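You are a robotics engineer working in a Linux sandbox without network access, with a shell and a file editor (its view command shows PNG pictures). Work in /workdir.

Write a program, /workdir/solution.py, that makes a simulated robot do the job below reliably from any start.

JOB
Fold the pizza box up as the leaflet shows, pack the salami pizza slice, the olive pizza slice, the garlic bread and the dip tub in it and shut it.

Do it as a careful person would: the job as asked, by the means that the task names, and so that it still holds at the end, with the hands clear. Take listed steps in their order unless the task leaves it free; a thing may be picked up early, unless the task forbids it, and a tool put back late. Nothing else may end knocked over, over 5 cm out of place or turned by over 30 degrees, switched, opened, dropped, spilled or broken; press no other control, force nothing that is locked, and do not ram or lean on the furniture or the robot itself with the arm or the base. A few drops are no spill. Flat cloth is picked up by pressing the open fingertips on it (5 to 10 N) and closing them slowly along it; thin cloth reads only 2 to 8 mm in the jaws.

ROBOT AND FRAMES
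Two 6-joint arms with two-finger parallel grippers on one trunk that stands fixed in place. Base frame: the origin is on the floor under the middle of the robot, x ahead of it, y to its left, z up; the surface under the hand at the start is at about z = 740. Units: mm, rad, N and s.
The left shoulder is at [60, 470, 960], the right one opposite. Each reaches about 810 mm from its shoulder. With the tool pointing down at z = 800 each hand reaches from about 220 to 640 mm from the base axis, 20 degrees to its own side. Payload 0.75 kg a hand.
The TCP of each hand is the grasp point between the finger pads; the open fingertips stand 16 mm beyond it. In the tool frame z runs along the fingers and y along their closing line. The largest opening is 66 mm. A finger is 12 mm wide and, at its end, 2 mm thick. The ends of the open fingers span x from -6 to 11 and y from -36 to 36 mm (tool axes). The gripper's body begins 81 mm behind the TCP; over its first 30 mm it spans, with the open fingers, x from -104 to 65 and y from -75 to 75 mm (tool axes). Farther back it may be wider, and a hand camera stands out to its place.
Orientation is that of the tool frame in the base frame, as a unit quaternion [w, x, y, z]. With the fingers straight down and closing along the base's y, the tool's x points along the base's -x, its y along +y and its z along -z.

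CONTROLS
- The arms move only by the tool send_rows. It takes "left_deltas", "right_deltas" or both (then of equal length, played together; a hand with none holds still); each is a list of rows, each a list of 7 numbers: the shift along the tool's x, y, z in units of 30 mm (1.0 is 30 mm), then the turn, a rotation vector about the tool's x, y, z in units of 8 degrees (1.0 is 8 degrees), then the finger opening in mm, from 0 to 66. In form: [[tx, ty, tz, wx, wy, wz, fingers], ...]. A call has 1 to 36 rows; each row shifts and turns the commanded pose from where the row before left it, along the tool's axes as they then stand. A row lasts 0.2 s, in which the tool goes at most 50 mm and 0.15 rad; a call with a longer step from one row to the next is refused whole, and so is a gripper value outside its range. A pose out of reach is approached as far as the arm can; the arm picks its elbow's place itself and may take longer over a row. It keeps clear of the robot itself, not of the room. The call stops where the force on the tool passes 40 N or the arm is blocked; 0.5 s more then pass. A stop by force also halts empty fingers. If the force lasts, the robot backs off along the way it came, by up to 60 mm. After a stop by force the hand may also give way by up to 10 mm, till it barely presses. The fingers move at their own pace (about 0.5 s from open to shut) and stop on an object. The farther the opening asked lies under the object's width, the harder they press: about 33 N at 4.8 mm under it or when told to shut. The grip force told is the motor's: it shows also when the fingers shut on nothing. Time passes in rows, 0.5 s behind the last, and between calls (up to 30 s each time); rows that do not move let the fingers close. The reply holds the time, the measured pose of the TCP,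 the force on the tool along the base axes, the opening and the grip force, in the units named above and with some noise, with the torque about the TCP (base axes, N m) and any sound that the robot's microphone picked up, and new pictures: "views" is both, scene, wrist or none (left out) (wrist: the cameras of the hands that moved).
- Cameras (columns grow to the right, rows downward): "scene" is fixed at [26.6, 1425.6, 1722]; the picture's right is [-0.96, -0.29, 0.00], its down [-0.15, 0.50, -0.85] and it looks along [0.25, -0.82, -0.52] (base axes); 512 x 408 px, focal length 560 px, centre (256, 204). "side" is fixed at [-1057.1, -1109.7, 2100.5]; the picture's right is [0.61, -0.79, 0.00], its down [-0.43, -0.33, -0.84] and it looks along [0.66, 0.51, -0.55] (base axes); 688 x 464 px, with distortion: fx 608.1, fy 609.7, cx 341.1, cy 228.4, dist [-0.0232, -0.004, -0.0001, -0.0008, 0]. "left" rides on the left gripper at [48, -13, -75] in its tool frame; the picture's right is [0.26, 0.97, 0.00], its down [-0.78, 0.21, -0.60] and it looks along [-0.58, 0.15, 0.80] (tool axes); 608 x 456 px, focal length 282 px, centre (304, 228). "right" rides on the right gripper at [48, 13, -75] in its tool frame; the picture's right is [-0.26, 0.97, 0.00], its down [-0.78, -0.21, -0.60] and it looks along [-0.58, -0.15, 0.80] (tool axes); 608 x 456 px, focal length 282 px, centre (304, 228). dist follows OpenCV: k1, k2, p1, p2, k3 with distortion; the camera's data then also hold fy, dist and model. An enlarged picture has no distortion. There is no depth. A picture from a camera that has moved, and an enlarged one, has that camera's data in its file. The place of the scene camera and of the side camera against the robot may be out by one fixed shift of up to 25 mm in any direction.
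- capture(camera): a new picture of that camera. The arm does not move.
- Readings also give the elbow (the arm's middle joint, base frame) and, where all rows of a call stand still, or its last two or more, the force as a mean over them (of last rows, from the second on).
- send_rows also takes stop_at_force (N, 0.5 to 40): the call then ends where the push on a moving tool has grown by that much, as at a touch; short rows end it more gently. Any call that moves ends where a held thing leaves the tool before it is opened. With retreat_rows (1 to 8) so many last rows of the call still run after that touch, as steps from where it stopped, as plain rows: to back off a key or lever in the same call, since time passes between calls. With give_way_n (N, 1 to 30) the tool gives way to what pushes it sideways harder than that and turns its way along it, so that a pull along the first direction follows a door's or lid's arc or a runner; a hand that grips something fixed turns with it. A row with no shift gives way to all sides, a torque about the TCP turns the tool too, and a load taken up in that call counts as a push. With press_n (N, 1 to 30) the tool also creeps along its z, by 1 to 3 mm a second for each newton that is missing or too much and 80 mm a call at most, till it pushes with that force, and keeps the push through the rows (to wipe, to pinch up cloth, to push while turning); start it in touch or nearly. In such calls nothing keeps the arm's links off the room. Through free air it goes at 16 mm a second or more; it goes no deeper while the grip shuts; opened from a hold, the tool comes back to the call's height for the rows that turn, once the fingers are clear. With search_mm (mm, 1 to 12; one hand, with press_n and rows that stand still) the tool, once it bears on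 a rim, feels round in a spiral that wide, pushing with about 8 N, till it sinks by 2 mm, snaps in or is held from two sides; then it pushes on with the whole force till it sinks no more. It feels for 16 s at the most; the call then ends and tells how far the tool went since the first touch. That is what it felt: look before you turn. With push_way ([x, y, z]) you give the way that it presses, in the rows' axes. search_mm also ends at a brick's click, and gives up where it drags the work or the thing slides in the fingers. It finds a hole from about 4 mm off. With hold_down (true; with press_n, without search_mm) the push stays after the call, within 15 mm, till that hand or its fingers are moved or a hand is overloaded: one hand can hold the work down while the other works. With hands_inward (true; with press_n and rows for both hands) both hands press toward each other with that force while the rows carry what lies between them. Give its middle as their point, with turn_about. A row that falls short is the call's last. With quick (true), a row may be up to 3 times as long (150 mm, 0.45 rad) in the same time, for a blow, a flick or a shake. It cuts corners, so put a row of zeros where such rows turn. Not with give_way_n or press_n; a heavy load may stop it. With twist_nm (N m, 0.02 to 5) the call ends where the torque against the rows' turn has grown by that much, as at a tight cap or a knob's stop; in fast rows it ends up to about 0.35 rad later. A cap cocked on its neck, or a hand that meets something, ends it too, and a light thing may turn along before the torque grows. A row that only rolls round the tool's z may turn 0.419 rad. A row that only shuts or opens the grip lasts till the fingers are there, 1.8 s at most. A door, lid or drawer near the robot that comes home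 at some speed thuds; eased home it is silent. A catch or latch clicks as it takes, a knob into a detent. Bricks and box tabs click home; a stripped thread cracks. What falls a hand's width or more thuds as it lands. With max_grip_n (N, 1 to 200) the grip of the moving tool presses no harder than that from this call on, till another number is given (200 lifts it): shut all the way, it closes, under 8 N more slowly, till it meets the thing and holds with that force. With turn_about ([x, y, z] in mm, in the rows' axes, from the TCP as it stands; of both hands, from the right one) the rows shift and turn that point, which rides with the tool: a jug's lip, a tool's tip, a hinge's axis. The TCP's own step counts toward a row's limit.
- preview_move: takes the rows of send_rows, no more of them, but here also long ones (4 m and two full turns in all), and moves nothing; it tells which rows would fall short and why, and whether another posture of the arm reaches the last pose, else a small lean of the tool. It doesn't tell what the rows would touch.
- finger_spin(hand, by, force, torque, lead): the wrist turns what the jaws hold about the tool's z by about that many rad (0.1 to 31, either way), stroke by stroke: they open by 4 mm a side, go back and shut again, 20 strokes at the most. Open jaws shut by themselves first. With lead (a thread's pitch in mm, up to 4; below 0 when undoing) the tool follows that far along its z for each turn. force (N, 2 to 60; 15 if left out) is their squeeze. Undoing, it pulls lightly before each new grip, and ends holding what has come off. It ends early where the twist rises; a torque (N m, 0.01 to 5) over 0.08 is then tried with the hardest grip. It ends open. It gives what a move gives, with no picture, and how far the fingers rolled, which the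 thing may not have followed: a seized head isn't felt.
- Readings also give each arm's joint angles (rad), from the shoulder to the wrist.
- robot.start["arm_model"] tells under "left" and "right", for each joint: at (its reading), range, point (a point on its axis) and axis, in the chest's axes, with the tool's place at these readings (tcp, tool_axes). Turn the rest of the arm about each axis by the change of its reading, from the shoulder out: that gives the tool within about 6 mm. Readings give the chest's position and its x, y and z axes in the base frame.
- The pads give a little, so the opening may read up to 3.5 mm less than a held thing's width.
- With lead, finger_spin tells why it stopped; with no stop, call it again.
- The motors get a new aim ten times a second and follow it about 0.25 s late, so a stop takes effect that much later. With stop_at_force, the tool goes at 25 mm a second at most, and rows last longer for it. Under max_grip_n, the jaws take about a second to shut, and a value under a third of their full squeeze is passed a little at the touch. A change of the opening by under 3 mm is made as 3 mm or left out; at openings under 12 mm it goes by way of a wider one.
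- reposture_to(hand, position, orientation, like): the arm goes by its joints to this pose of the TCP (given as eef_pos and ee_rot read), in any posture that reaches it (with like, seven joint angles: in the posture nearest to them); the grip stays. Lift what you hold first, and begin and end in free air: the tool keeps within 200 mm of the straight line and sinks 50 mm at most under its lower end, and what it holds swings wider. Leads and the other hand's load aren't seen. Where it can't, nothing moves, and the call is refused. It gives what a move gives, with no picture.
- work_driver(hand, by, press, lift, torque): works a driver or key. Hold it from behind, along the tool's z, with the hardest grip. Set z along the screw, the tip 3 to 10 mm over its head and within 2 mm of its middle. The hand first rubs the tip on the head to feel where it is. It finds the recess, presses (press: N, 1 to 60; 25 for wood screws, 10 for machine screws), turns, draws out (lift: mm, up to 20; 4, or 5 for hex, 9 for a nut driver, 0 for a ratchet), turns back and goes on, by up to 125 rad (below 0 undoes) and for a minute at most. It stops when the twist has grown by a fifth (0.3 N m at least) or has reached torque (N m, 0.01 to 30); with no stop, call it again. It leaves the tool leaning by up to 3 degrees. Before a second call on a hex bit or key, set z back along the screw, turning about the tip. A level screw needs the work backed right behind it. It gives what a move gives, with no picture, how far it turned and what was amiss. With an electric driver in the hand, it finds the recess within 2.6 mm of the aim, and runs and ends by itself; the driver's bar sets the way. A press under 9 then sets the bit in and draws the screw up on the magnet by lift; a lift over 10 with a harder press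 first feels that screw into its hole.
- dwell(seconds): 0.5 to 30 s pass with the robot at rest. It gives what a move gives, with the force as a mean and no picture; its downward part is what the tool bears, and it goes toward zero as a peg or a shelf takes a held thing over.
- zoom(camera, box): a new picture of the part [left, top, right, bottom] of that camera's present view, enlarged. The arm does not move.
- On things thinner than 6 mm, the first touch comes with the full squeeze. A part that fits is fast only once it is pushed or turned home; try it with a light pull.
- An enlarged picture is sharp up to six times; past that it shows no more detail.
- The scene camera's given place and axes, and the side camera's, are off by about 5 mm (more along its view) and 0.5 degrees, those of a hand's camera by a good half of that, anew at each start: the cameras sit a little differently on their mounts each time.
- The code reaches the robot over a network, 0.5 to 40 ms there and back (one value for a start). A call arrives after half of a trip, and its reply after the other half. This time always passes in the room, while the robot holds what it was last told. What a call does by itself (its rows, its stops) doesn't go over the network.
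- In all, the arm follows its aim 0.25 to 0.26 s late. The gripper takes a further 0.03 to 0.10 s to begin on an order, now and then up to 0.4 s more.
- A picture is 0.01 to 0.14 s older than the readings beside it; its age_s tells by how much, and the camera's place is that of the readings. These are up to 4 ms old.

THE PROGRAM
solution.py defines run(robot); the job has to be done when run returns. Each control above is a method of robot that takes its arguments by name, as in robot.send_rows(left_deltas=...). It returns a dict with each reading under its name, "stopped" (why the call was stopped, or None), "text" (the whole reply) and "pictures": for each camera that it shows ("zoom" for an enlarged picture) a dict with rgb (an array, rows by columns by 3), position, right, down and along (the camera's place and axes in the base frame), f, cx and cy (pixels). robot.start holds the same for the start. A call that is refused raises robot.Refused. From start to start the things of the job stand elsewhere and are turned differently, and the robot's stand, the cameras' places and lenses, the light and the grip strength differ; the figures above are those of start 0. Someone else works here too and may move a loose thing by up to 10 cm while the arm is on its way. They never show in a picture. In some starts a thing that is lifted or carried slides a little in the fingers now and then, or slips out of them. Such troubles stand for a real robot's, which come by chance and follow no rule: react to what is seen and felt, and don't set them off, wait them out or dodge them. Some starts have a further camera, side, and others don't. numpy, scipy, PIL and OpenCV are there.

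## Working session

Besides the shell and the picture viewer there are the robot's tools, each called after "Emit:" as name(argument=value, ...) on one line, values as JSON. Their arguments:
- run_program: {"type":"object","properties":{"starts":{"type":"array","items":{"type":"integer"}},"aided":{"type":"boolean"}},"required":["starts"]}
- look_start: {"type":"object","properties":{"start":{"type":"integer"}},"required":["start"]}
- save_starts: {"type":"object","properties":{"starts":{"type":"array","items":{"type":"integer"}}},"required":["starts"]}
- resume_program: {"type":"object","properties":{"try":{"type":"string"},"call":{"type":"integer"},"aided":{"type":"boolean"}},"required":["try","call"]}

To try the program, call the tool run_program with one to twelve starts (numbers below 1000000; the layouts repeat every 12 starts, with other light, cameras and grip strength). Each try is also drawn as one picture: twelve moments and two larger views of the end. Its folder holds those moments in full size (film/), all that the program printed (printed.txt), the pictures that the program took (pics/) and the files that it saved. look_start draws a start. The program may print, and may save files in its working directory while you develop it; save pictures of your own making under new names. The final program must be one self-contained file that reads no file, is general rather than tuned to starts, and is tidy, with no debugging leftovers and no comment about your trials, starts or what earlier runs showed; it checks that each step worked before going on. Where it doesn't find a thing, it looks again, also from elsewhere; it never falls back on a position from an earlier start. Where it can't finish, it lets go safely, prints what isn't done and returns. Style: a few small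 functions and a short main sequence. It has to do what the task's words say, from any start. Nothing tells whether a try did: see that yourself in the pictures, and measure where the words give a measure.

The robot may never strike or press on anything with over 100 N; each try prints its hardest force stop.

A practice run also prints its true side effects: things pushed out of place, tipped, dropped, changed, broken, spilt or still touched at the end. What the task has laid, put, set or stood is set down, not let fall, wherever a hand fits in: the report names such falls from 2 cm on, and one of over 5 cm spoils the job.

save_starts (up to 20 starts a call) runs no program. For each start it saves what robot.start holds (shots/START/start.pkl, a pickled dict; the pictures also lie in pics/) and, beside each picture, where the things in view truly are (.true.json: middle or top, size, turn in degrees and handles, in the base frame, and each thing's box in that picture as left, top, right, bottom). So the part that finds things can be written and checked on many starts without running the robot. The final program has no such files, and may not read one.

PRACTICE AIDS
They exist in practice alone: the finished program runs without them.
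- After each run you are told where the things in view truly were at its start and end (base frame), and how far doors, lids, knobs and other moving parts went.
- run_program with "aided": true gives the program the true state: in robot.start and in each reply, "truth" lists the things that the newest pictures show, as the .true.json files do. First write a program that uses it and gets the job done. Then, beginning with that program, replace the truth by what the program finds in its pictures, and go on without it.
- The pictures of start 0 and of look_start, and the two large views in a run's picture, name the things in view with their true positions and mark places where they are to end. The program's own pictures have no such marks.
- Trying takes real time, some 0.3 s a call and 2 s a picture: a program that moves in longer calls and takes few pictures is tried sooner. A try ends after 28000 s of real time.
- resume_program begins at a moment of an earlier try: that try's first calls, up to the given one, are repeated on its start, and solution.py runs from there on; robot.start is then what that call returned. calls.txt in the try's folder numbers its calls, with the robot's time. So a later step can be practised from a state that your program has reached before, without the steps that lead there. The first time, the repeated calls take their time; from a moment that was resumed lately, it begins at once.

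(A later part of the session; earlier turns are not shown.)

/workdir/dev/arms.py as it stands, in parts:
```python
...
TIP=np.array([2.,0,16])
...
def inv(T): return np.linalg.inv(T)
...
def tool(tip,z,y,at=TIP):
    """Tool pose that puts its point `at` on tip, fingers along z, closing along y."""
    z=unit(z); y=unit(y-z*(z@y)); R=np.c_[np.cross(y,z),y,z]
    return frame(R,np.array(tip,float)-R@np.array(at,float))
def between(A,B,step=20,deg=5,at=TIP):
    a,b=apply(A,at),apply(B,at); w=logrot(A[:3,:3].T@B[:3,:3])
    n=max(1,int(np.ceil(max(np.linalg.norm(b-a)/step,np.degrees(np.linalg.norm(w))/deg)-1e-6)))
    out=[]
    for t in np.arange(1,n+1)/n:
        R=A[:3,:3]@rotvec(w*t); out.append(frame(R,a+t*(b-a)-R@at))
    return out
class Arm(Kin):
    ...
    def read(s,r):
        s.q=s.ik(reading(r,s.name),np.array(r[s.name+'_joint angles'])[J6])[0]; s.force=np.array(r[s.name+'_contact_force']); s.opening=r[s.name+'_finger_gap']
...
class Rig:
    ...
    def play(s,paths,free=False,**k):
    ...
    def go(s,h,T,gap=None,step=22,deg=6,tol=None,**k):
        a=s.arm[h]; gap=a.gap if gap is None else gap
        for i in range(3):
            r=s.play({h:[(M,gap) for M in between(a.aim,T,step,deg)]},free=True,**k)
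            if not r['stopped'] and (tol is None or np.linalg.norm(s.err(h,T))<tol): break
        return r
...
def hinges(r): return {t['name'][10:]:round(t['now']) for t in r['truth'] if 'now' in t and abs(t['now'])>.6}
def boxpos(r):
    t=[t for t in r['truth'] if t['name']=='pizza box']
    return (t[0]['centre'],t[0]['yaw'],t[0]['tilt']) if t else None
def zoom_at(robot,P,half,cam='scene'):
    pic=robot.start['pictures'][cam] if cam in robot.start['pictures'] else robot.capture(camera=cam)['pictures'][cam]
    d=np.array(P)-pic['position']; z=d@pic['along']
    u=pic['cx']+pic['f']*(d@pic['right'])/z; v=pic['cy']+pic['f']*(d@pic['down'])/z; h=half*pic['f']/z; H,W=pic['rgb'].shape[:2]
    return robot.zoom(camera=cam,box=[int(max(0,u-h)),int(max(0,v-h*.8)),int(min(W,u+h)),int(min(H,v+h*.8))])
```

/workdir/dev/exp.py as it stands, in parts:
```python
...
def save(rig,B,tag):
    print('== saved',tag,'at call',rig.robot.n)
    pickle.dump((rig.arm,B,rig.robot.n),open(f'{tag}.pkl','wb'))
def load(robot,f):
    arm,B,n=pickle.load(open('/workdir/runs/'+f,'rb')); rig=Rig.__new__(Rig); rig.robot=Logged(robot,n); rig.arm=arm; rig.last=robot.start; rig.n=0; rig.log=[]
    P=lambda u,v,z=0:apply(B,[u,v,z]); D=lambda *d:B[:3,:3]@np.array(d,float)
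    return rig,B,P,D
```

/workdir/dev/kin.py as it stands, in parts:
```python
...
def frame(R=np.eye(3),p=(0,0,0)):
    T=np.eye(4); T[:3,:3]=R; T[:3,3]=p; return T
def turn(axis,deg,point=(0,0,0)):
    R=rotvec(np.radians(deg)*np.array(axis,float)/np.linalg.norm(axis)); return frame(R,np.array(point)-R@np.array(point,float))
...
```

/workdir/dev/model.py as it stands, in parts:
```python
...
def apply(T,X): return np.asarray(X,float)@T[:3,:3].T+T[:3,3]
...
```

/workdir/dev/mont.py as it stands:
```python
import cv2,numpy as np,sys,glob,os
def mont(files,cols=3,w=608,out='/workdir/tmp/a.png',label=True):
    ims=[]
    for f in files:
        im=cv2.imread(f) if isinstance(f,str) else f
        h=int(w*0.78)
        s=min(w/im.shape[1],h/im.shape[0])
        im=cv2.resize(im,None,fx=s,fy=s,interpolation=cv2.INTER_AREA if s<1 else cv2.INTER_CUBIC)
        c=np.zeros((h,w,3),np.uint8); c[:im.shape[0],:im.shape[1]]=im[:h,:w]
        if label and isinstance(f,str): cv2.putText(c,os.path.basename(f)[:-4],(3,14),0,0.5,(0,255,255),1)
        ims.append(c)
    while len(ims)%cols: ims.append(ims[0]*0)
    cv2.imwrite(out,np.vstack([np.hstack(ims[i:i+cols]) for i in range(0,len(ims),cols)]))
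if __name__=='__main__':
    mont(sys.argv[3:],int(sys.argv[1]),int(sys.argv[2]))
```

Emit:
resume_program(try="011_start11", call=7, aided=true)

```text
start 11: the program ran to its end; ended at 46 s after 18 calls; force stops 0; side effects: pizza box is still touched; picture: runs/013_start11/film.png
truly, at the start (base frame, mm): pizza box middle [463.0, -104.0, 741.0], turned 176.0 degrees; salami pizza slice middle [687.0, 292.0, 762.0], turned -165.0 degrees; pizza box inside top [463.0, -106.0, 743.0], turned 176.0 degrees; olive pizza slice middle [599.0, 254.0, 762.0], turned 10.0 degrees; garlic bread middle [508.0, 243.0, 761.0], turned 108.0 degrees; dip tub middle [431.0, 227.0, 763.0], turned 102.0 degrees; pizza board middle [569.0, 257.0, 746.0], turned 102.0 degrees; pizza box right side middle [342.0, -97.0, 741.0], turned to 0.0 degrees (shut 90.0, open 0.0); pizza box right front ear middle [350.0, 30.0, 741.0], turned to -0.0 degrees (shut 90.0, open 0.0); pizza box right back ear middle [335.0, -222.0, 741.0], turned to 0.0 degrees (shut 90.0, open 0.0); pizza box front wall middle [470.0, 21.0, 741.0], turned to -0.0 degrees (shut 90.0, open 0.0); pizza box wall top middle [472.0, 49.0, 741.0], turned to 0.0 degrees (shut 90.0, open 0.0); pizza box inner wall middle [474.0, 75.0, 741.0], turned to 0.0 degrees (shut 90.0, open 0.0); pizza box back wall middle [455.0, -230.0, 741.0], turned to -0.0 degrees (shut 90.0, open 0.0); pizza box right lid wing middle [336.0, -346.0, 741.0], turned to 0.0 degrees (shut 90.0, open 0.0); pizza box left side middle [583.0, -112.0, 741.0], turned to 0.0 degrees (shut 90.0, open 0.0)
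truly, at the end (base frame, mm): pizza box middle [462.0, -97.0, 741.0], turned 176.0 degrees; salami pizza slice middle [687.0, 292.0, 762.0], turned -165.0 degrees; pizza box inside top [462.0, -99.0, 743.0], turned 176.0 degrees; olive pizza slice middle [599.0, 254.0, 762.0], turned 10.0 degrees; garlic bread middle [508.0, 243.0, 761.0], turned 108.0 degrees; dip tub middle [431.0, 227.0, 763.0], turned 102.0 degrees; pizza box right side middle [342.0, -89.0, 742.0], turned to 0.4 degrees (shut 90.0, open 0.0); pizza box right back ear middle [334.0, -214.0, 742.0], turned to 0.3 degrees (shut 90.0, open 0.0); pizza box wall top middle [472.0, 56.0, 742.0], turned to -0.0 degrees (shut 90.0, open 0.0); pizza box inner wall middle [474.0, 82.0, 743.0], turned to -0.0 degrees (shut 90.0, open 0.0); pizza box back wall middle [454.0, -223.0, 742.0], turned to 0.1 degrees (shut 90.0, open 0.0); pizza box front wall middle [470.0, 28.0, 742.0], turned to 0.8 degrees (shut 90.0, open 0.0); pizza box left front ear middle [590.0, 22.0, 742.0], turned to 0.6 degrees (shut 90.0, open 0.0); pizza box right front ear middle [350.0, 38.0, 742.0], turned to 0.6 degrees (shut 90.0, open 0.0); pizza box right lid wing middle [335.0, -339.0, 742.0], turned to 0.0 degrees (shut 90.0, open 0.0); pizza box left side middle [582.0, -105.0, 742.0], turned to 0.0 degrees (shut 90.0, open 0.0)
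truly, parts that move: pizza box right side turns from 90 (shut) to 0 (open) degrees: 0 at the start, 0 to 13.1 on the way, 0.4 at the end; pizza box right front ear turns from 90 (shut) to 0 (open) degrees: -0 at the start, -0 to 0.6 on the way, 0.6 at the end; pizza box right back ear turns from 90 (shut) to 0 (open) degrees: 0 at the start, 0 to 0.3 on the way, 0.3 at the end; pizza box front wall turns from 90 (shut) to 0 (open) degrees: -0 at the start, -0 to 0.8 on the way, 0.8 at the end; pizza box wall top turns from 90 (shut) to 0 (open) degrees: 0 at the start, 0 to 0 on the way, -0 at the end; pizza box inner wall turns from 90 (shut) to 0 (open) degrees: 0 at the start, 0 to 0 on the way, -0 at the end; pizza box back wall turns from 90 (shut) to 0 (open) degrees: -0 at the start, -0 to 0.1 on the way, 0.1 at the end; pizza box right lid wing turns from 90 (shut) to 0 (open) degrees: 0 at the start, 0 to 0 on the way, 0 at the end
above in [85.6 49.6 20.3] out [151.3  50.   17.3] gap 65.7 0.1 F [-1.1 -3.5  5.4] {} ([463.0, -104.0, 741.0], 176.0, 0)
R 85 8 -2.5 in [84.7 50.3  7.7] out [150.3  50.3   4.9] gap 65.7 0.1 F [1.8 0.9 4.3] {} ([463.0, -104.0, 741.0], 176.0, 0)
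R 85 4 -2.5 in [85.2 51.   4.7] out [150.7  50.7   2. ] gap 65.5 0.1 F [-0.9 -0.9  9.3] {} ([463.0, -104.0, 741.0], 176.0, 0)
R 85 -3 -2.5 in [84.5 50.8  4.6] out [150.5  50.6   1.8] gap 66.1 0.1 F [ 6.7  8.9 22.7] {} ([463.0, -104.0, 741.0], 176.0, 0)
shut in [87.  49.5  4.6] out [146.7  49.5   2.1] gap 59.8 7.3 F [ 8.2 11.  20.9] {} ([461.0, -103.0, 741.0], 176.0, 0)
shut in [86.8 49.4  4.7] out [146.5  49.4   2. ] gap 59.8 8.5 F [ 8.5 11.  21.3] {} ([461.0, -103.0, 741.0], 176.0, 0)
shut in [86.9 49.4  4.7] out [146.4  49.4   2. ] gap 59.6 8.2 F [ 8.5 11.  21.6] {} ([461.0, -103.0, 741.0], 176.0, 0)
R 87 -3 3 in [86.  48.   4.7] out [145.2  47.9   7.4] gap 59.2 7.4 F [11.2 12.4 15. ] {'right side': 6} ([463.0, -102.0, 741.0], 176.0, 0)
R 87 -3 8 in [85.8 47.5  4.8] out [144.1  47.2  12.9] gap 58.9 8.1 F [ 8.4  9.8 13.6] {'right side': 13} ([463.0, -101.0, 741.0], 176.0, 0)
R 87 -3 15 in [91.8 47.2  5.8] out [129.7  47.2  15.7] gap 39.2 0.0 F [-0.5 -0.3  8.5] {} ([458.0, -101.0, 742.0], 176.0, 0)
R 87 -3 25 in [106.2  49.5   6.5] out [121.8  49.6  13.9] gap 17.3 0.0 F [11.  10.2  4.9] {} ([451.0, -100.0, 741.0], 177.0, 0)
R 87 -3 35 in [111.7  49.9  14.1] out [111.7  49.9  14.1] gap 0.0 0.0 F [13.7 10.3  5. ] {} ([451.0, -100.0, 741.0], 177.0, 0)
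open in [88.9 45.3  6. ] out [140.3  45.8  43.1] gap 63.4 0.1 F [ 5.5  3.3 12.6] {'front wall': 1} ([462.0, -97.0, 741.0], 176.0, 0)
```

```bash
cd /workdir; cat > solution.py <<'EOF'
import sys,time; sys.path.insert(0,'/workdir/dev')
from exp import *
def run(robot):
    rig,B,P,D=load(robot,'011_start11/cal.pkl'); robot=rig.robot; Bi=inv(B); A=rig.arm['right']
    def rep(s,r):
        g=r['right_finger_gap']; T=Bi@A.pose()
        print(s,'in',apply(T,[2,-g/2,16]),'out',apply(T,[2,g/2,16]),'gap',g,r['right_grip_force'],'F',B[:3,:3].T@A.force,hinges(r),boxpos(r))
    def pose(u,z,tilt,g):
        a=np.radians(tilt); return tool(P(u,50,z),D(np.sin(a),0,-np.cos(a)),D(1,0,0),at=[2,-g/2,16])
    def to(u,z,tilt,g,cmd=None,step=4,**k):
        r=rig.play({'right':[(T,g if cmd is None else cmd) for T in between(A.aim,pose(u,z,tilt,g),step,4)]},**k); rep(f'R {u:.0f} {z:.0f} {tilt}',r); return r
    rig.go('right',pose(83,70,-2.5,66),gap=66)
    r=rig.go('right',pose(83,20,-2.5,66),gap=66,tol=1.5); rep('above',r)
    to(83,8,-2.5,66); to(83,4,-2.5,66); to(83,-6,-2.5,66,views='wrist'); zoom_at(robot,P(110,50,10),100)
    for i in range(1): r=rig.play({'right':[(A.aim,0)]*2},max_grip_n=14,views='wrist'); rep('shut',r)
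    g=r['right_finger_gap']; u=apply(Bi@A.pose(),[2,-g/2,16])[0]
    for t in (8,15,25,35,45):
        r=to(u,-8,t,g,0,views='wrist'); g=max(45,r['right_finger_gap'])
    zoom_at(robot,P(110,50,10),100)
    r=rig.play({'right':[(A.aim,66)]*3},views='wrist'); rep('open',r)
EOF
```

```text
(no output)
```

Emit:
resume_program(try="011_start11", call=7, aided=true)

```text
start 11: the program ran to its end; ended at 44 s after 16 calls; force stops 1, the hardest at 40 N; side effects: pizza box is still touched; picture: runs/014_start11/film.png
truly, at the start (base frame, mm): pizza box middle [463.0, -104.0, 741.0], turned 176.0 degrees; salami pizza slice middle [687.0, 292.0, 762.0], turned -165.0 degrees; pizza box inside top [463.0, -106.0, 743.0], turned 176.0 degrees; olive pizza slice middle [599.0, 254.0, 762.0], turned 10.0 degrees; garlic bread middle [508.0, 243.0, 761.0], turned 108.0 degrees; dip tub middle [431.0, 227.0, 763.0], turned 102.0 degrees; pizza board middle [569.0, 257.0, 746.0], turned 102.0 degrees; pizza box right side middle [342.0, -97.0, 741.0], turned to 0.0 degrees (shut 90.0, open 0.0); pizza box right front ear middle [350.0, 30.0, 741.0], turned to -0.0 degrees (shut 90.0, open 0.0); pizza box right back ear middle [335.0, -222.0, 741.0], turned to 0.0 degrees (shut 90.0, open 0.0); pizza box front wall middle [470.0, 21.0, 741.0], turned to -0.0 degrees (shut 90.0, open 0.0); pizza box wall top middle [472.0, 49.0, 741.0], turned to 0.0 degrees (shut 90.0, open 0.0); pizza box inner wall middle [474.0, 75.0, 741.0], turned to 0.0 degrees (shut 90.0, open 0.0); pizza box back wall middle [455.0, -230.0, 741.0], turned to -0.0 degrees (shut 90.0, open 0.0); pizza box right lid wing middle [336.0, -346.0, 741.0], turned to 0.0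 degrees (shut 90.0, open 0.0); pizza box left side middle [583.0, -112.0, 741.0], turned to 0.0 degrees (shut 90.0, open 0.0)
truly, at the end (base frame, mm): pizza box middle [469.0, -96.0, 741.0], turned 175.0 degrees; salami pizza slice middle [687.0, 292.0, 762.0], turned -165.0 degrees; pizza box inside top [469.0, -98.0, 743.0], turned 175.0 degrees; olive pizza slice middle [599.0, 254.0, 762.0], turned 10.0 degrees; garlic bread middle [508.0, 243.0, 761.0], turned 108.0 degrees; dip tub middle [431.0, 227.0, 763.0], turned 102.0 degrees; pizza box right side middle [348.0, -86.0, 743.0], turned to 3.8 degrees (shut 90.0, open 0.0); pizza box right back ear middle [339.0, -211.0, 743.0], turned to 0.1 degrees (shut 90.0, open 0.0); pizza box back wall middle [458.0, -221.0, 742.0], turned to 0.3 degrees (shut 90.0, open 0.0); pizza box wall top middle [481.0, 57.0, 742.0], turned to -0.1 degrees (shut 90.0, open 0.0); pizza box inner wall middle [483.0, 84.0, 742.0], turned to -0.0 degrees (shut 90.0, open 0.0); pizza box front wall middle [479.0, 29.0, 742.0], turned to 0.6 degrees (shut 90.0, open 0.0); pizza box left front ear middle [599.0, 21.0, 742.0], turned to 0.4 degrees (shut 90.0, open 0.0); pizza box right front ear middle [359.0, 41.0, 743.0], turned to 0.3 degrees (shut 90.0, open 0.0); pizza box right lid wing middle [338.0, -336.0, 742.0], turned to 0.1 degrees (shut 90.0, open 0.0); pizza box left side middle [589.0, -106.0, 742.0], turned to 0.1 degrees (shut 90.0, open 0.0)
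truly, parts that move: pizza box right side turns from 90 (shut) to 0 (open) degrees: 0 at the start, 0 to 18.3 on the way, 3.8 at the end; pizza box right front ear turns from 90 (shut) to 0 (open) degrees: -0 at the start, -0 to 0.3 on the way, 0.3 at the end; pizza box right back ear turns from 90 (shut) to 0 (open) degrees: 0 at the start, 0 to 0.1 on the way, 0.1 at the end; pizza box front wall turns from 90 (shut) to 0 (open) degrees: -0 at the start, -0 to 0.6 on the way, 0.6 at the end; pizza box wall top turns from 90 (shut) to 0 (open) degrees: 0 at the start, -0.1 to 0 on the way, -0.1 at the end; pizza box inner wall turns from 90 (shut) to 0 (open) degrees: 0 at the start, 0 to 0 on the way, -0 at the end; pizza box back wall turns from 90 (shut) to 0 (open) degrees: -0 at the start, -0 to 0.3 on the way, 0.3 at the end; pizza box right lid wing turns from 90 (shut) to 0 (open) degrees: 0 at the start, 0 to 0.1 on the way, 0.1 at the end
above in [84.  51.  19.7] out [149.6  50.9  17. ] gap 65.7 0.1 F [-1.1 -3.4  5.5] {} ([463.0, -104.0, 741.0], 176.0, 0)
R 83 8 -2.5 in [84.  52.2  6.1] out [149.6  52.1   3.7] gap 65.7 0.1 F [2.7 3.8 5.4] {} ([463.0, -104.0, 741.0], 176.0, 0)
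R 83 4 -2.5 in [84.  52.   4.6] out [149.2  51.7   2.1] gap 65.3 0.3 F [5.1 5.6 9.9] {} ([463.0, -104.0, 741.0], 176.0, 0)
R 83 -6 -2.5 in [82.6 51.4  4.7] out [148.7  51.5   2. ] gap 66.1 0.5 F [12.1 16.5 28.8] {} ([464.0, -104.0, 741.0], 176.0, 0)
   >> ['stopped in row 1 (right hand): the force on the tool passed its limit at 40 N (the readings are from after the stop); the commanded pose is now the measured one']
shut in [84.1 50.8  5. ] out [147.5  51.4   2.3] gap 63.4 0.0 F [-1.   0.7  3.8] {} ([463.0, -103.0, 742.0], 176.0, 0)
R 84 -8 8 in [86.6 46.2  4.7] out [139.1  46.2  11.4] gap 52.9 12.8 F [12.9 14.5 21.8] {'right side': 10} ([469.0, -101.0, 741.0], 176.0, 0)
R 84 -8 15 in [84.7 44.   5. ] out [135.2  43.9  18.2] gap 52.2 12.3 F [15.8 13.5 21.8] {'right side': 18} ([472.0, -99.0, 741.0], 175.0, 0)
R 84 -8 25 in [96.4 46.5  5.9] out [108.8  46.5  11.6] gap 13.7 0.0 F [ 2.   5.3 11.2] {'right side': 4} ([460.0, -100.0, 741.0], 176.0, 0)
R 84 -8 35 in [104.5  48.4   6.2] out [104.5  48.4   6.2] gap 0.0 16.5 F [13.1 10.6  8.3] {'right side': 4} ([454.0, -100.0, 741.0], 176.0, 0)
R 84 -8 45 in [101.7  50.1   6.4] out [101.7  50.1   6.4] gap 0.0 16.8 F [16.9 12.7  6.1] {'right side': 4} ([455.0, -100.0, 741.0], 176.0, 0)
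open in [83.4 41.7  5.7] out [126.   42.1  49.4] gap 61.0 0.0 F [ 2.7 -0.2 21.4] {'right side': 4} ([469.0, -96.0, 741.0], 175.0, 0)
```

```bash
cd /workdir; python3 dev/mont.py 3 600 $(ls runs/014_start11/pics/*_right.png runs/014_start11/pics/*zoom.png | sort | tail -9 | head -6); python3 - <<'EOF'
s=open('solution.py').read()
s=s.replace("to(83,-6,-2.5,66,views='wrist'); zoom_at(robot,P(110,50,10),100)","to(83,-3,-2.5,66)")
s=s.replace("max_grip_n=14,views='wrist')","max_grip_n=12)")
s=s.replace("for t in (8,15,25,35,45):\n        r=to(u,-8,t,g,0,views='wrist')","for t in (30,45):\n        r=to(u,-6,t,g,0,views='wrist')")
open('solution.py','w').write(s)
EOF
```

```text
(no output)
```

View /workdir/tmp/a.png

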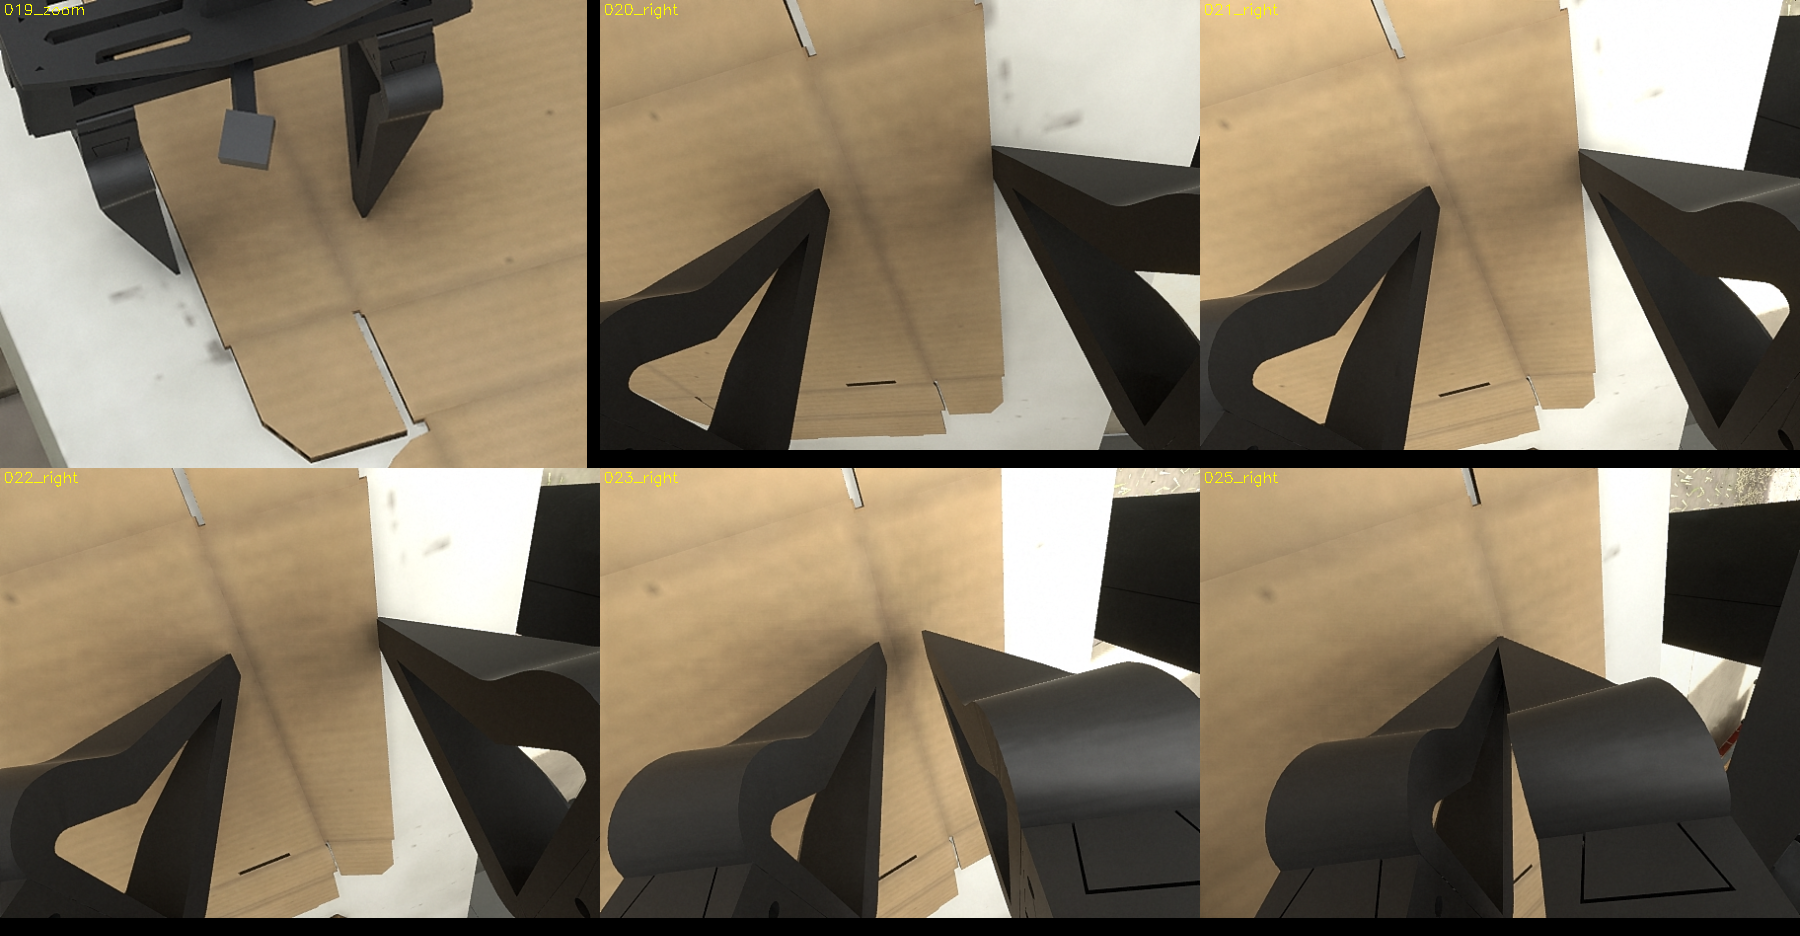

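Emit:
resume_program(try="011_start11", call=7, aided=true)

```text
start 11: the program ran to its end; ended at 46 s after 11 calls; force stops 0; side effects: pizza box is still touched; picture: runs/015_start11/film.png
truly, at the start (base frame, mm): pizza box middle [463.0, -104.0, 741.0], turned 176.0 degrees; salami pizza slice middle [687.0, 292.0, 762.0], turned -165.0 degrees; pizza box inside top [463.0, -106.0, 743.0], turned 176.0 degrees; olive pizza slice middle [599.0, 254.0, 762.0], turned 10.0 degrees; garlic bread middle [508.0, 243.0, 761.0], turned 108.0 degrees; dip tub middle [431.0, 227.0, 763.0], turned 102.0 degrees; pizza board middle [569.0, 257.0, 746.0], turned 102.0 degrees; pizza box right side middle [342.0, -97.0, 741.0], turned to 0.0 degrees (shut 90.0, open 0.0); pizza box right front ear middle [350.0, 30.0, 741.0], turned to -0.0 degrees (shut 90.0, open 0.0); pizza box right back ear middle [335.0, -222.0, 741.0], turned to 0.0 degrees (shut 90.0, open 0.0); pizza box front wall middle [470.0, 21.0, 741.0], turned to -0.0 degrees (shut 90.0, open 0.0); pizza box wall top middle [472.0, 49.0, 741.0], turned to 0.0 degrees (shut 90.0, open 0.0); pizza box inner wall middle [474.0, 75.0, 741.0], turned to 0.0 degrees (shut 90.0, open 0.0); pizza box back wall middle [455.0, -230.0, 741.0], turned to -0.0 degrees (shut 90.0, open 0.0); pizza box right lid wing middle [336.0, -346.0, 741.0], turned to 0.0 degrees (shut 90.0, open 0.0); pizza box left side middle [583.0, -112.0, 741.0], turned to 0.0 degrees (shut 90.0, open 0.0)
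truly, at the end (base frame, mm): pizza box middle [479.0, -94.0, 741.0], turned 175.0 degrees; salami pizza slice middle [687.0, 292.0, 762.0], turned -165.0 degrees; pizza box inside top [479.0, -96.0, 743.0], turned 175.0 degrees; olive pizza slice middle [599.0, 254.0, 762.0], turned 10.0 degrees; garlic bread middle [508.0, 243.0, 761.0], turned 108.0 degrees; dip tub middle [431.0, 227.0, 763.0], turned 102.0 degrees; pizza box right side middle [359.0, -85.0, 745.0], turned to 9.3 degrees (shut 90.0, open 0.0); pizza box right back ear middle [350.0, -210.0, 745.0], turned to 0.1 degrees (shut 90.0, open 0.0); pizza box wall top middle [491.0, 59.0, 742.0], turned to -0.1 degrees (shut 90.0, open 0.0); pizza box front wall middle [489.0, 31.0, 742.0], turned to 0.8 degrees (shut 90.0, open 0.0); pizza box inner wall middle [494.0, 85.0, 743.0], turned to -0.0 degrees (shut 90.0, open 0.0); pizza box back wall middle [469.0, -220.0, 742.0], turned to 0.2 degrees (shut 90.0, open 0.0); pizza box left front ear middle [610.0, 23.0, 742.0], turned to 0.4 degrees (shut 90.0, open 0.0); pizza box right front ear middle [370.0, 42.0, 745.0], turned to 0.0 degrees (shut 90.0, open 0.0); pizza box right lid wing middle [349.0, -334.0, 742.0], turned to 0.0 degrees (shut 90.0, open 0.0); pizza box left side middle [600.0, -104.0, 742.0], turned to 0.0 degrees (shut 90.0, open 0.0)
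truly, parts that move: pizza box right side turns from 90 (shut) to 0 (open) degrees: 0 at the start, 0 to 9.3 on the way, 9.3 at the end; pizza box right front ear turns from 90 (shut) to 0 (open) degrees: -0 at the start, -0 to -0 on the way, 0 at the end; pizza box right back ear turns from 90 (shut) to 0 (open) degrees: 0 at the start, 0 to 0.1 on the way, 0.1 at the end; pizza box front wall turns from 90 (shut) to 0 (open) degrees: -0 at the start, -0 to 0.8 on the way, 0.8 at the end; pizza box wall top turns from 90 (shut) to 0 (open) degrees: 0 at the start, -0.1 to 0 on the way, -0.1 at the end; pizza box inner wall turns from 90 (shut) to 0 (open) degrees: 0 at the start, 0 to 0 on the way, -0 at the end; pizza box back wall turns from 90 (shut) to 0 (open) degrees: -0 at the start, -0 to 0.2 on the way, 0.2 at the end; pizza box right lid wing turns from 90 (shut) to 0 (open) degrees: 0 at the start, 0 to 0 on the way, 0 at the end
above in [84.  51.  19.7] out [149.6  50.9  17. ] gap 65.7 0.1 F [-1.1 -3.4  5.5] {} ([463.0, -104.0, 741.0], 176.0, 0)
R 83 8 -2.5 in [84.  52.2  5.8] out [149.6  52.1   3.4] gap 65.7 0.1 F [2.7 3.9 5.4] {} ([463.0, -104.0, 741.0], 176.0, 0)
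R 83 4 -2.5 in [83.8 51.9  4.6] out [149.1  51.6   1.9] gap 65.3 0.3 F [ 5.   5.5 10.4] {} ([463.0, -104.0, 741.0], 176.0, 0)
R 83 -3 -2.5 in [82.9 51.4  4.6] out [149.   51.5   1.9] gap 66.1 1.0 F [ 6.   8.2 23.7] {} ([464.0, -104.0, 741.0], 176.0, 0)
shut in [85.1 50.2  4.4] out [145.8  50.6   1.9] gap 60.8 12.7 F [ 5.9  4.2 24.8] {} ([462.0, -103.0, 741.0], 176.0, 0)
R 85 -6 30 in [102.5  48.2   7.5] out [114.9  48.3  14.7] gap 14.4 0.1 F [4.2 3.3 4.3] {'right side': 9} ([461.0, -100.0, 741.0], 176.0, 0)
R 85 -6 45 in [101.1  50.    8.9] out [101.1  50.    8.9] gap 0.0 16.3 F [16.2 12.   5.7] {'right side': 9} ([461.0, -100.0, 741.0], 176.0, 0)
open in [81.4 41.8  5.6] out [124.7  42.1  49.6] gap 61.7 0.1 F [ 6.2  3.1 20.1] {'right side': 9, 'front wall': 1} ([479.0, -94.0, 741.0], 175.0, 0)
```

```bash
cd /workdir; python3 - <<'EOF'
import pickle
r=pickle.load(open('shots/11/start.pkl','rb'))
import json,glob
t=json.load(open(glob.glob('shots/11/pics/*right.true.json')[0]))
t=t if isinstance(t,list) else t
print(type(t), str(t)[:1500])
EOF
```

```text
<class 'dict'> {'time_s': 0.0, 'things': [{'name': 'pizza box', 'centre': [463.0, -104.0, 741.0], 'size': [193.0, 203.0, 3.0], 'yaw': 176.0, 'tilt': 0, 'foot_top_z': [740.0, 743.0], 'box': [218, 138, 370, 264]}, {'name': 'salami pizza slice', 'centre': [687.0, 292.0, 762.0], 'size': [77.0, 82.0, 20.0], 'yaw': -165.0, 'tilt': 0, 'foot_top_z': [752.0, 772.0], 'box': [551, 271, 580, 284]}, {'name': 'pizza box inside', 'top': [463.0, -106.0, 743.0], 'size': [166.0, 166.0], 'yaw': 176.0}, {'name': 'olive pizza slice', 'centre': [599.0, 254.0, 762.0], 'size': [77.0, 82.0, 20.0], 'yaw': 10.0, 'tilt': 0, 'foot_top_z': [752.0, 772.0]}, {'name': 'garlic bread', 'centre': [508.0, 243.0, 761.0], 'size': [78.0, 46.0, 18.0], 'yaw':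 108.0, 'tilt': 0, 'foot_top_z': [752.0, 770.0]}, {'name': 'dip tub', 'centre': [431.0, 227.0, 763.0], 'size': [46.0, 46.0, 22.0], 'yaw': 102.0, 'tilt': 0, 'foot_top_z': [752.0, 773.0], 'box': [530, 133, 578, 161]}, {'name': 'pizza board', 'centre': [569.0, 257.0, 746.0], 'size': [125.0, 350.0, 12.0], 'yaw': 102.0, 'tilt': 0, 'foot_top_z': [740.0, 752.0], 'box': [487, 98, 603, 289]}, {'name': 'pizza box right side', 'centre': [342.0, -97.0, 741.0], 'moves': 'turns', 'axis': [0.06, 1.0, 0.0], 'pivot': [366.0, -98.0, 741.0], 'now': 0.0, 'shut_open': [90.0, 0.0], 'box': [207, 100, 363, 162]}, {'name': 'pizza box right front ear', 'centre': [350.0, 30.0, 741.0], 'handles': [[356.0, 53.0, 741.0]], 'moves': 'turns', 'axis': [1.0, -0.06, 0.0], 'pivot': [348.0, 1.0, 741.0], 'now': -0.0
```

```bash
cd /workdir; cat >> dev/exp.py <<'EOF'
def boxframe(r,B0):
    T={t['name']:t for t in r['truth']}
    loc={'right side':(96.5,0),'left side':(-96.5,0),'front wall':(0,-101.7),'back wall':(0,101.7)}
    a=[];w=[];ya=[]
    if 'pizza box' in T: a.append((0,0)); w.append(T['pizza box']['centre'][:2]); ya.append(T['pizza box']['yaw'])
    for n,p in loc.items():
        if 'pizza box '+n in T: a.append(p); w.append(T['pizza box '+n]['pivot'][:2])
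    if len(a)<2: return B0
    a=np.array(a,float);w=np.array(w,float); za=(a-a.mean(0))@[1,1j]; zw=(w-w.mean(0))@[1,1j]
    th=np.angle((zw*za.conj()).sum()+sum(15000*np.exp(1j*np.radians(y)) for y in ya)); B=turn((0,0,1),np.degrees(th)); B[:2,3]=w.mean(0)-B[:2,:2]@a.mean(0); B[2,3]=TABLE
    return B
EOF
cat > solution.py <<'EOF'
import sys,time; sys.path.insert(0,'/workdir/dev')
from exp import *
def run(robot):
    rig,B,P,D=load(robot,'011_start11/cal.pkl'); robot=rig.robot; A=rig.arm['right']
    def rep(s,r):
        g=r['right_finger_gap']; T=inv(boxframe(r,B))@A.pose()
        print(s,'in',apply(T,[2,-g/2,16]),'out',apply(T,[2,g/2,16]),'gap',g,r['right_grip_force'],'F',B[:3,:3].T@A.force,hinges(r))
    def pose(u,z,tilt,g):
        a=np.radians(tilt); return tool(P(u,50,z),D(np.sin(a),0,-np.cos(a)),D(1,0,0),at=[2,-g/2,16])
    def to(u,z,tilt,g,cmd=None,step=4,**k):
        r=rig.play({'right':[(T,g if cmd is None else cmd) for T in between(A.aim,pose(u,z,tilt,g),step,4)]},**k); rep(f'R {u:.0f} {z:.0f} {tilt}',r); return r
    for N,ts in ((12,(30,)),(8,(8,16,24,32,40,50,60))):
        rig.go('right',pose(83,50,-2.5,66),gap=66)
        B[:]=boxframe(rig.last,B)
        r=rig.go('right',pose(83,20,-2.5,66),gap=66,tol=1.5)
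        to(83,8,-2.5,66); to(83,-3,-2.5,66)
        r=rig.play({'right':[(A.aim,0)]*2},max_grip_n=N); rep('shut',r)
        g=r['right_finger_gap']; u=apply(inv(B)@A.pose(),[2,-g/2,16])[0]
        for t in ts:
            r=to(u,-6,t,g,0); g=max(45,r['right_finger_gap'])
            if r['right_finger_gap']<20: break
        r=rig.go('right',frame(p=(0,0,50))@A.pose(),views='wrist'); rep('up',r)
    zoom_at(robot,P(110,50,10),150)
    save(rig,B,'a')
EOF
```

```text
(no output)
```

Emit:
resume_program(try="011_start11", call=7, aided=true)

```text
start 11: the program ran to its end; ended at 60 s after 23 calls; force stops 0; side effects: none; picture: runs/016_start11/film.png
truly, at the start (base frame, mm): pizza box middle [463.0, -104.0, 741.0], turned 176.0 degrees; salami pizza slice middle [687.0, 292.0, 762.0], turned -165.0 degrees; pizza box inside top [463.0, -106.0, 743.0], turned 176.0 degrees; olive pizza slice middle [599.0, 254.0, 762.0], turned 10.0 degrees; garlic bread middle [508.0, 243.0, 761.0], turned 108.0 degrees; dip tub middle [431.0, 227.0, 763.0], turned 102.0 degrees; pizza board middle [569.0, 257.0, 746.0], turned 102.0 degrees; pizza box right side middle [342.0, -97.0, 741.0], turned to 0.0 degrees (shut 90.0, open 0.0); pizza box right front ear middle [350.0, 30.0, 741.0], turned to -0.0 degrees (shut 90.0, open 0.0); pizza box right back ear middle [335.0, -222.0, 741.0], turned to 0.0 degrees (shut 90.0, open 0.0); pizza box front wall middle [470.0, 21.0, 741.0], turned to -0.0 degrees (shut 90.0, open 0.0); pizza box wall top middle [472.0, 49.0, 741.0], turned to 0.0 degrees (shut 90.0, open 0.0); pizza box inner wall middle [474.0, 75.0, 741.0], turned to 0.0 degrees (shut 90.0, open 0.0); pizza box back wall middle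 [455.0, -230.0, 741.0], turned to -0.0 degrees (shut 90.0, open 0.0); pizza box right lid wing middle [336.0, -346.0, 741.0], turned to 0.0 degrees (shut 90.0, open 0.0); pizza box left side middle [583.0, -112.0, 741.0], turned to 0.0 degrees (shut 90.0, open 0.0)
truly, at the end (base frame, mm): pizza box middle [474.0, -97.0, 741.0], turned 175.0 degrees; salami pizza slice middle [687.0, 292.0, 762.0], turned -165.0 degrees; pizza box inside top [474.0, -98.0, 743.0], turned 175.0 degrees; olive pizza slice middle [599.0, 254.0, 762.0], turned 10.0 degrees; garlic bread middle [508.0, 243.0, 761.0], turned 108.0 degrees; dip tub middle [431.0, 227.0, 763.0], turned 102.0 degrees; pizza box right side middle [356.0, -87.0, 753.0], turned to 28.3 degrees (shut 90.0, open 0.0); pizza box right back ear middle [346.0, -212.0, 753.0], turned to 0.1 degrees (shut 90.0, open 0.0); pizza box wall top middle [486.0, 56.0, 742.0], turned to -0.0 degrees (shut 90.0, open 0.0); pizza box inner wall middle [488.0, 83.0, 742.0], turned to -0.0 degrees (shut 90.0, open 0.0); pizza box front wall middle [484.0, 29.0, 742.0], turned to 0.2 degrees (shut 90.0, open 0.0); pizza box back wall middle [464.0, -222.0, 741.0], turned to -0.0 degrees (shut 90.0, open 0.0); pizza box left front ear middle [604.0, 21.0, 742.0], turned to 0.1 degrees (shut 90.0, open 0.0); pizza box right front ear middle [367.0, 40.0, 753.0], turned to -0.0 degrees (shut 90.0, open 0.0); pizza box left side middle [594.0, -106.0, 742.0], turned to 0.1 degrees (shut 90.0, open 0.0); pizza box right lid wing middle [343.0, -336.0, 742.0], turned to 0.0 degrees (shut 90.0, open 0.0)
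truly, parts that move: pizza box right side turns from 90 (shut) to 0 (open) degrees: 0 at the start, 0 to 58.5 on the way, 28.3 at the end; pizza box right front ear turns from 90 (shut) to 0 (open) degrees: -0 at the start, -0 to -0 on the way, -0 at the end; pizza box right back ear turns from 90 (shut) to 0 (open) degrees: 0 at the start, 0 to 0.1 on the way, 0.1 at the end; pizza box front wall turns from 90 (shut) to 0 (open) degrees: -0 at the start, -0 to 0.3 on the way, 0.2 at the end; pizza box wall top turns from 90 (shut) to 0 (open) degrees: 0 at the start, 0 to 0 on the way, -0 at the end; pizza box inner wall turns from 90 (shut) to 0 (open) degrees: 0 at the start, 0 to 0 on the way, -0 at the end; pizza box back wall turns from 90 (shut) to 0 (open) degrees: -0 at the start, -0 to 0.2 on the way, -0 at the end; pizza box right lid wing turns from 90 (shut) to 0 (open) degrees: 0 at the start, 0 to 0 on the way, 0 at the end
R 83 8 -2.5 in [82.9 50.   7.1] out [148.6  50.3   4.4] gap 65.7 0.1 F [-1.4 -2.2  5.3] {}
R 83 -3 -2.5 in [83.1 50.2  4.7] out [149.1  50.1   2. ] gap 66.1 1.7 F [ 4.4  5.4 23.6] {}
shut in [84.1 50.   4.5] out [144.5  49.9   1.8] gap 60.5 11.5 F [ 6.5  4.9 25. ] {}
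R 86 -6 30 in [89.6 50.4  6.1] out [120.6  50.9  23.6] gap 35.6 0.0 F [ 7.9  8.5 10.6] {'right side': 9}
up in [104.6  50.   61.1] out [104.6  50.   61.1] gap 0.0 16.5 F [ 2.8  0.2 -7.5] {'right side': 9}
R 83 8 -2.5 in [83.8 49.1  7.9] out [149.8  49.    5.2] gap 66.1 0.1 F [-0.4 -1.2  4.7] {'right side': 9}
R 83 -3 -2.5 in [83.8 49.3  4.7] out [149.9  49.    2. ] gap 66.1 0.1 F [ 7.9  9.5 24. ] {'right side': 9}
shut in [84.5 49.4  4.6] out [146.4  49.9   1.9] gap 61.9 7.3 F [ 9.   7.8 27.6] {'right side': 9}
R 88 -6 8 in [84.5 49.6  4.8] out [143.1  50.   12. ] gap 59.0 6.7 F [10.1 12.6 16. ] {'right side': 21}
R 88 -6 16 in [84.3 49.6  5. ] out [140.3  50.1  20.4] gap 58.0 6.0 F [11.2 12.  16.5] {'right side': 31}
R 88 -6 24 in [84.9 49.5  5.4] out [136.2  50.1  27.9] gap 56.0 7.0 F [12.1 12.4 17.4] {'right side': 42}
R 88 -6 32 in [89.8 49.6  6.2] out [132.8  50.6  33.2] gap 50.8 6.3 F [15.  13.7 16.4] {'right side': 50}
R 88 -6 40 in [98.  49.7  6.5] out [132.3  50.8  35.3] gap 44.8 7.3 F [17.2 13.  17.1] {'right side': 48}
R 88 -6 50 in [97.5 49.7  6.7] out [126.1  51.   40.9] gap 44.6 6.7 F [19.5 14.  19.9] {'right side': 58}
   !! out of reach right 27.6 [ 356.5 -144.5  753.5]
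   >> ['stopped in row 3 (right hand): the held thing left the tool; the commanded pose is now the measured one']
R 88 -6 60 in [100.6  49.1  31. ] out [110.6  49.9  46.8] gap 18.7 0.0 F [-13.7  -9.1  -3.3] {'right side': 28}
up in [107.8  52.   80.3] out [107.8  52.   80.3] gap 0.0 16.5 F [-21.2 -16.2  -8.6] {'right side': 28}
== saved a at call 30
```

```bash
cd /workdir; cat > solution.py <<'EOF'
import sys,time; sys.path.insert(0,'/workdir/dev')
from exp import *
def run(robot):
    rig,B,P,D=load(robot,'016_start11/a.pkl'); robot=rig.robot; A=rig.arm['right']
    def rep(s,r):
        T=inv(boxframe(r,B))@A.pose()
        print(s,'tip',apply(T,TIP),'F',B[:3,:3].T@A.force,hinges(r),boxpos(r))
    B[:]=boxframe(rig.last,B)
    zr,yr=D(-.2,-.3,-1),D(1,0,0)
    rig.go('right',tool(P(160,0,70),zr,yr),gap=0)
    zl,yl=D(-.2,.8,-1),D(1,0,0)
    r=rig.go('left',tool(P(0,0,30),zl,yl),gap=0,tol=1.5)
    for z in (8,-22):
        r=rig.play({'left':[(T,0) for T in between(rig.arm['left'].aim,tool(P(0-min(z,0)*.2,min(z,0)*.3,z),zl,yl),5)]})
    def tip(th):
        a=np.radians(th); e=np.array([np.cos(a),np.sin(a)]); n=np.array([e[1],-e[0]])
        p=np.array([96.5,1.5])+(48*e+[4,-10] if th<80 else 38*e+4*n)
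        return tool(P(p[0],0,p[1]),zr,yr)
    def sweep(a,b):
        r=rig.play({'right':[(tip(t),0) for t in np.linspace(a,b,int(abs(b-a)/8)+2)]}); rep(f'to {b}',r)
    rig.go('right',tool(P(152,0,14),zr,yr),tol=2)
    now=28
    for top in (45,60,75,90,105,120,140,160):
        sweep(now,top); B[:]=boxframe(rig.last,B)
        now=max(25,top-50); sweep(top,now)
        if top==90: print(hinges(robot.dwell(seconds=15)))
    rig.go('right',tool(P(150,0,80),zr,yr),views='wrist'); zoom_at(robot,P(60,0,30),200)
    for i in range(2): print(hinges(robot.dwell(seconds=20)))
    save(rig,B,'a')
EOF
```

```text
(no output)
```

Emit:
resume_program(try="016_start11", call=30, aided=true)

```text
start 11: the program ran to its end; ended at 165 s after 30 calls; force stops 0; side effects: pizza box is still touched; pizza box right side is still touched; picture: runs/017_start11/film.png
truly, at the start (base frame, mm): pizza box middle [463.0, -104.0, 741.0], turned 176.0 degrees; salami pizza slice middle [687.0, 292.0, 762.0], turned -165.0 degrees; pizza box inside top [463.0, -106.0, 743.0], turned 176.0 degrees; olive pizza slice middle [599.0, 254.0, 762.0], turned 10.0 degrees; garlic bread middle [508.0, 243.0, 761.0], turned 108.0 degrees; dip tub middle [431.0, 227.0, 763.0], turned 102.0 degrees; pizza board middle [569.0, 257.0, 746.0], turned 102.0 degrees; pizza box right side middle [342.0, -97.0, 741.0], turned to 0.0 degrees (shut 90.0, open 0.0); pizza box right front ear middle [350.0, 30.0, 741.0], turned to -0.0 degrees (shut 90.0, open 0.0); pizza box right back ear middle [335.0, -222.0, 741.0], turned to 0.0 degrees (shut 90.0, open 0.0); pizza box front wall middle [470.0, 21.0, 741.0], turned to -0.0 degrees (shut 90.0, open 0.0); pizza box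 wall top middle [472.0, 49.0, 741.0], turned to 0.0 degrees (shut 90.0, open 0.0); pizza box inner wall middle [474.0, 75.0, 741.0], turned to 0.0 degrees (shut 90.0, open 0.0); pizza box back wall middle [455.0, -230.0, 741.0], turned to -0.0 degrees (shut 90.0, open 0.0); pizza box right lid wing middle [336.0, -346.0, 741.0], turned to 0.0 degrees (shut 90.0, open 0.0); pizza box left side middle [583.0, -112.0, 741.0], turned to 0.0 degrees (shut 90.0, open 0.0)
truly, at the end (base frame, mm): pizza box middle [500.0, -86.0, 741.0], turned 175.0 degrees; salami pizza slice middle [687.0, 292.0, 762.0], turned -165.0 degrees; pizza box inside top [499.0, -88.0, 743.0], turned 175.0 degrees; olive pizza slice middle [599.0, 254.0, 762.0], turned 10.0 degrees; garlic bread middle [508.0, 243.0, 761.0], turned 108.0 degrees; dip tub middle [431.0, 227.0, 763.0], turned 102.0 degrees; pizza box right side middle [407.0, -77.0, 765.0], turned to 98.3 degrees (shut 90.0, open 0.0); pizza box front wall middle [511.0, 39.0, 742.0], turned to 0.3 degrees (shut 90.0, open 0.0); pizza box left side middle [620.0, -97.0, 742.0], turned to 0.3 degrees (shut 90.0, open 0.0); pizza box back wall middle [488.0, -211.0, 742.0], turned to 0.1 degrees (shut 90.0, open 0.0); pizza box wall top middle [514.0, 66.0, 742.0], turned to -0.1 degrees (shut 90.0, open 0.0); pizza box right back ear middle [391.0, -201.0, 766.0], turned to -8.8 degrees (shut 90.0, open 0.0); pizza box right front ear middle [414.0, 50.0, 766.0], turned to -8.8 degrees (shut 90.0, open 0.0); pizza box inner wall middle [516.0, 93.0, 742.0], turned to -0.0 degrees (shut 90.0, open 0.0); pizza box left front ear middle [632.0, 30.0, 742.0], turned to 0.2 degrees (shut 90.0, open 0.0); pizza box left back ear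 middle [608.0, -222.0, 742.0], turned to 0.4 degrees (shut 90.0, open 0.0)
truly, parts that move: pizza box right side turns from 90 (shut) to 0 (open) degrees: 0 at the start, 0 to 143.5 on the way, 98.3 at the end; pizza box right front ear turns from 90 (shut) to 0 (open) degrees: -0 at the start, -17 to -0 on the way, -8.8 at the end; pizza box right back ear turns from 90 (shut) to 0 (open) degrees: 0 at the start, -17 to 0.1 on the way, -8.8 at the end; pizza box front wall turns from 90 (shut) to 0 (open) degrees: -0 at the start, -0 to 0.3 on the way, 0.3 at the end; pizza box wall top turns from 90 (shut) to 0 (open) degrees: 0 at the start, -0.1 to 0 on the way, -0.1 at the end; pizza box inner wall turns from 90 (shut) to 0 (open) degrees: 0 at the start, 0 to 0 on the way, -0 at the end; pizza box back wall turns from 90 (shut) to 0 (open) degrees: -0 at the start, -0 to 0.2 on the way, 0.1 at the end; pizza box right lid wing turns from 90 (shut) to 0 (open) degrees: 0 at the start, 0 to 0 on the way, 0 at the end
to 45 tip [140.3   0.3  20.5] F [ 5.3  1.9 -9.5] {'right side': 35} ([476.0, -98.0, 741.0], 175.0, 0)
to 25 tip [144.2  -0.3  13.1] F [-0.  -3.3  6.4] {'right side': 25} ([476.0, -98.0, 741.0], 175.0, 0)
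to 60 tip [133.4   1.2  29. ] F [ 8.4  2.6 -7.7] {'right side': 48} ([478.0, -98.0, 741.0], 175.0, 0)
to 25 tip [144.6   0.3  12.7] F [-0.3 -0.9  6.5] {'right side': 24} ([479.0, -97.0, 741.0], 175.0, 0)
to 75 tip [127.3   1.2  34.5] F [14.8  9.8  3.6] {'right side': 58} ([483.0, -96.0, 741.0], 174.0, 0)
to 25 tip [144.9   0.1  12.8] F [-1.4 -2.5  6.9] {'right side': 23} ([484.0, -96.0, 741.0], 174.0, 0)
to 90 tip [110.9   2.5  41.9] F [13.8 16.2  8.5] {'right side': 79} ([489.0, -94.0, 741.0], 173.0, 0)
to 40 tip [138.3  -1.   23.5] F [ 1.9 -1.   7.8] {'right side': 41} ([489.0, -94.0, 741.0], 173.0, 0)
{'right side': 38}
to 105 tip [100.3  -0.7  40.6] F [19.6 19.9 11.8] {'right side': 93} ([491.0, -93.0, 741.0], 173.0, 0)
to 55 tip [130.4  -0.7  30.2] F [ -4.8 -11.6  -2.6] {'right side': 54} ([491.0, -92.0, 741.0], 173.0, 0)
to 120 tip [99.3 -1.1 39.9] F [22.5 19.4 13.2] {'right side': 94} ([498.0, -86.0, 741.0], 175.0, 0)
to 70 tip [118.6   1.2  31.8] F [ -9.3 -13.3  -7.4] {'right side': 100} ([499.0, -85.0, 741.0], 176.0, 0)
to 140 tip [75.9 -2.  30.3] F [15.  14.1  7.1] {'right side': 134} ([499.0, -85.0, 741.0], 176.0, 0)
to 90 tip [100.7   1.4  35.2] F [-10.3 -12.9  -6.4] {'right side': 101} ([499.0, -85.0, 741.0], 176.0, 0)
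to 160 tip [71.2 -3.7 26.6] F [20.5 18.2 17.6] {'right side': 144, 'right back ear': -17, 'right front ear': -17} ([502.0, -84.0, 741.0], 175.0, 0)
to 110 tip [89.2 -0.9 34.7] F [ -9.4 -12.9  -6.4] {'right side': 110, 'right back ear': -9, 'right front ear': -9} ([502.0, -84.0, 741.0], 175.0, 0)
{'right side': 98, 'right back ear': -9, 'right front ear': -9}
{'right side': 98, 'right back ear': -9, 'right front ear': -9}
== saved a at call 60
```

```bash
cd /workdir
python3 - <<'EOF'
s=open('solution.py').read()
a=s.index("    now=28"); 
s=s[:a]+'''    now=28
    for top,hold in ((90,0),(90,0),(90,0),(90,30),(90,0),(110,0),(110,0),(110,30)):
        B[:]=boxframe(rig.last,B); sweep(now,top-10); B[:]=boxframe(rig.last,B); sweep(top-10,top+5)
        if hold: print('  held',hinges(robot.dwell(seconds=hold)))
        r=rig.go('right',tool(P(160,0,30),zr,yr)); h=[hinges(r)]
        for s in (2,10): h.append(hinges(robot.dwell(seconds=s)))
        print('  free',h); now=h[-1]['right side']-10
'''
s=s.replace("for z in (8,-22)","for z in (8,-34)").replace("F',B[:3,:3].T@A.force,hinges(r),boxpos(r)","F',B[:3,:3].T@A.force,B[:3,:3].T@rig.arm['left'].force,hinges(r),boxpos(r)[0][:2]")
open('solution.py','w').write(s)
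EOF
```

```text
(no output)
```

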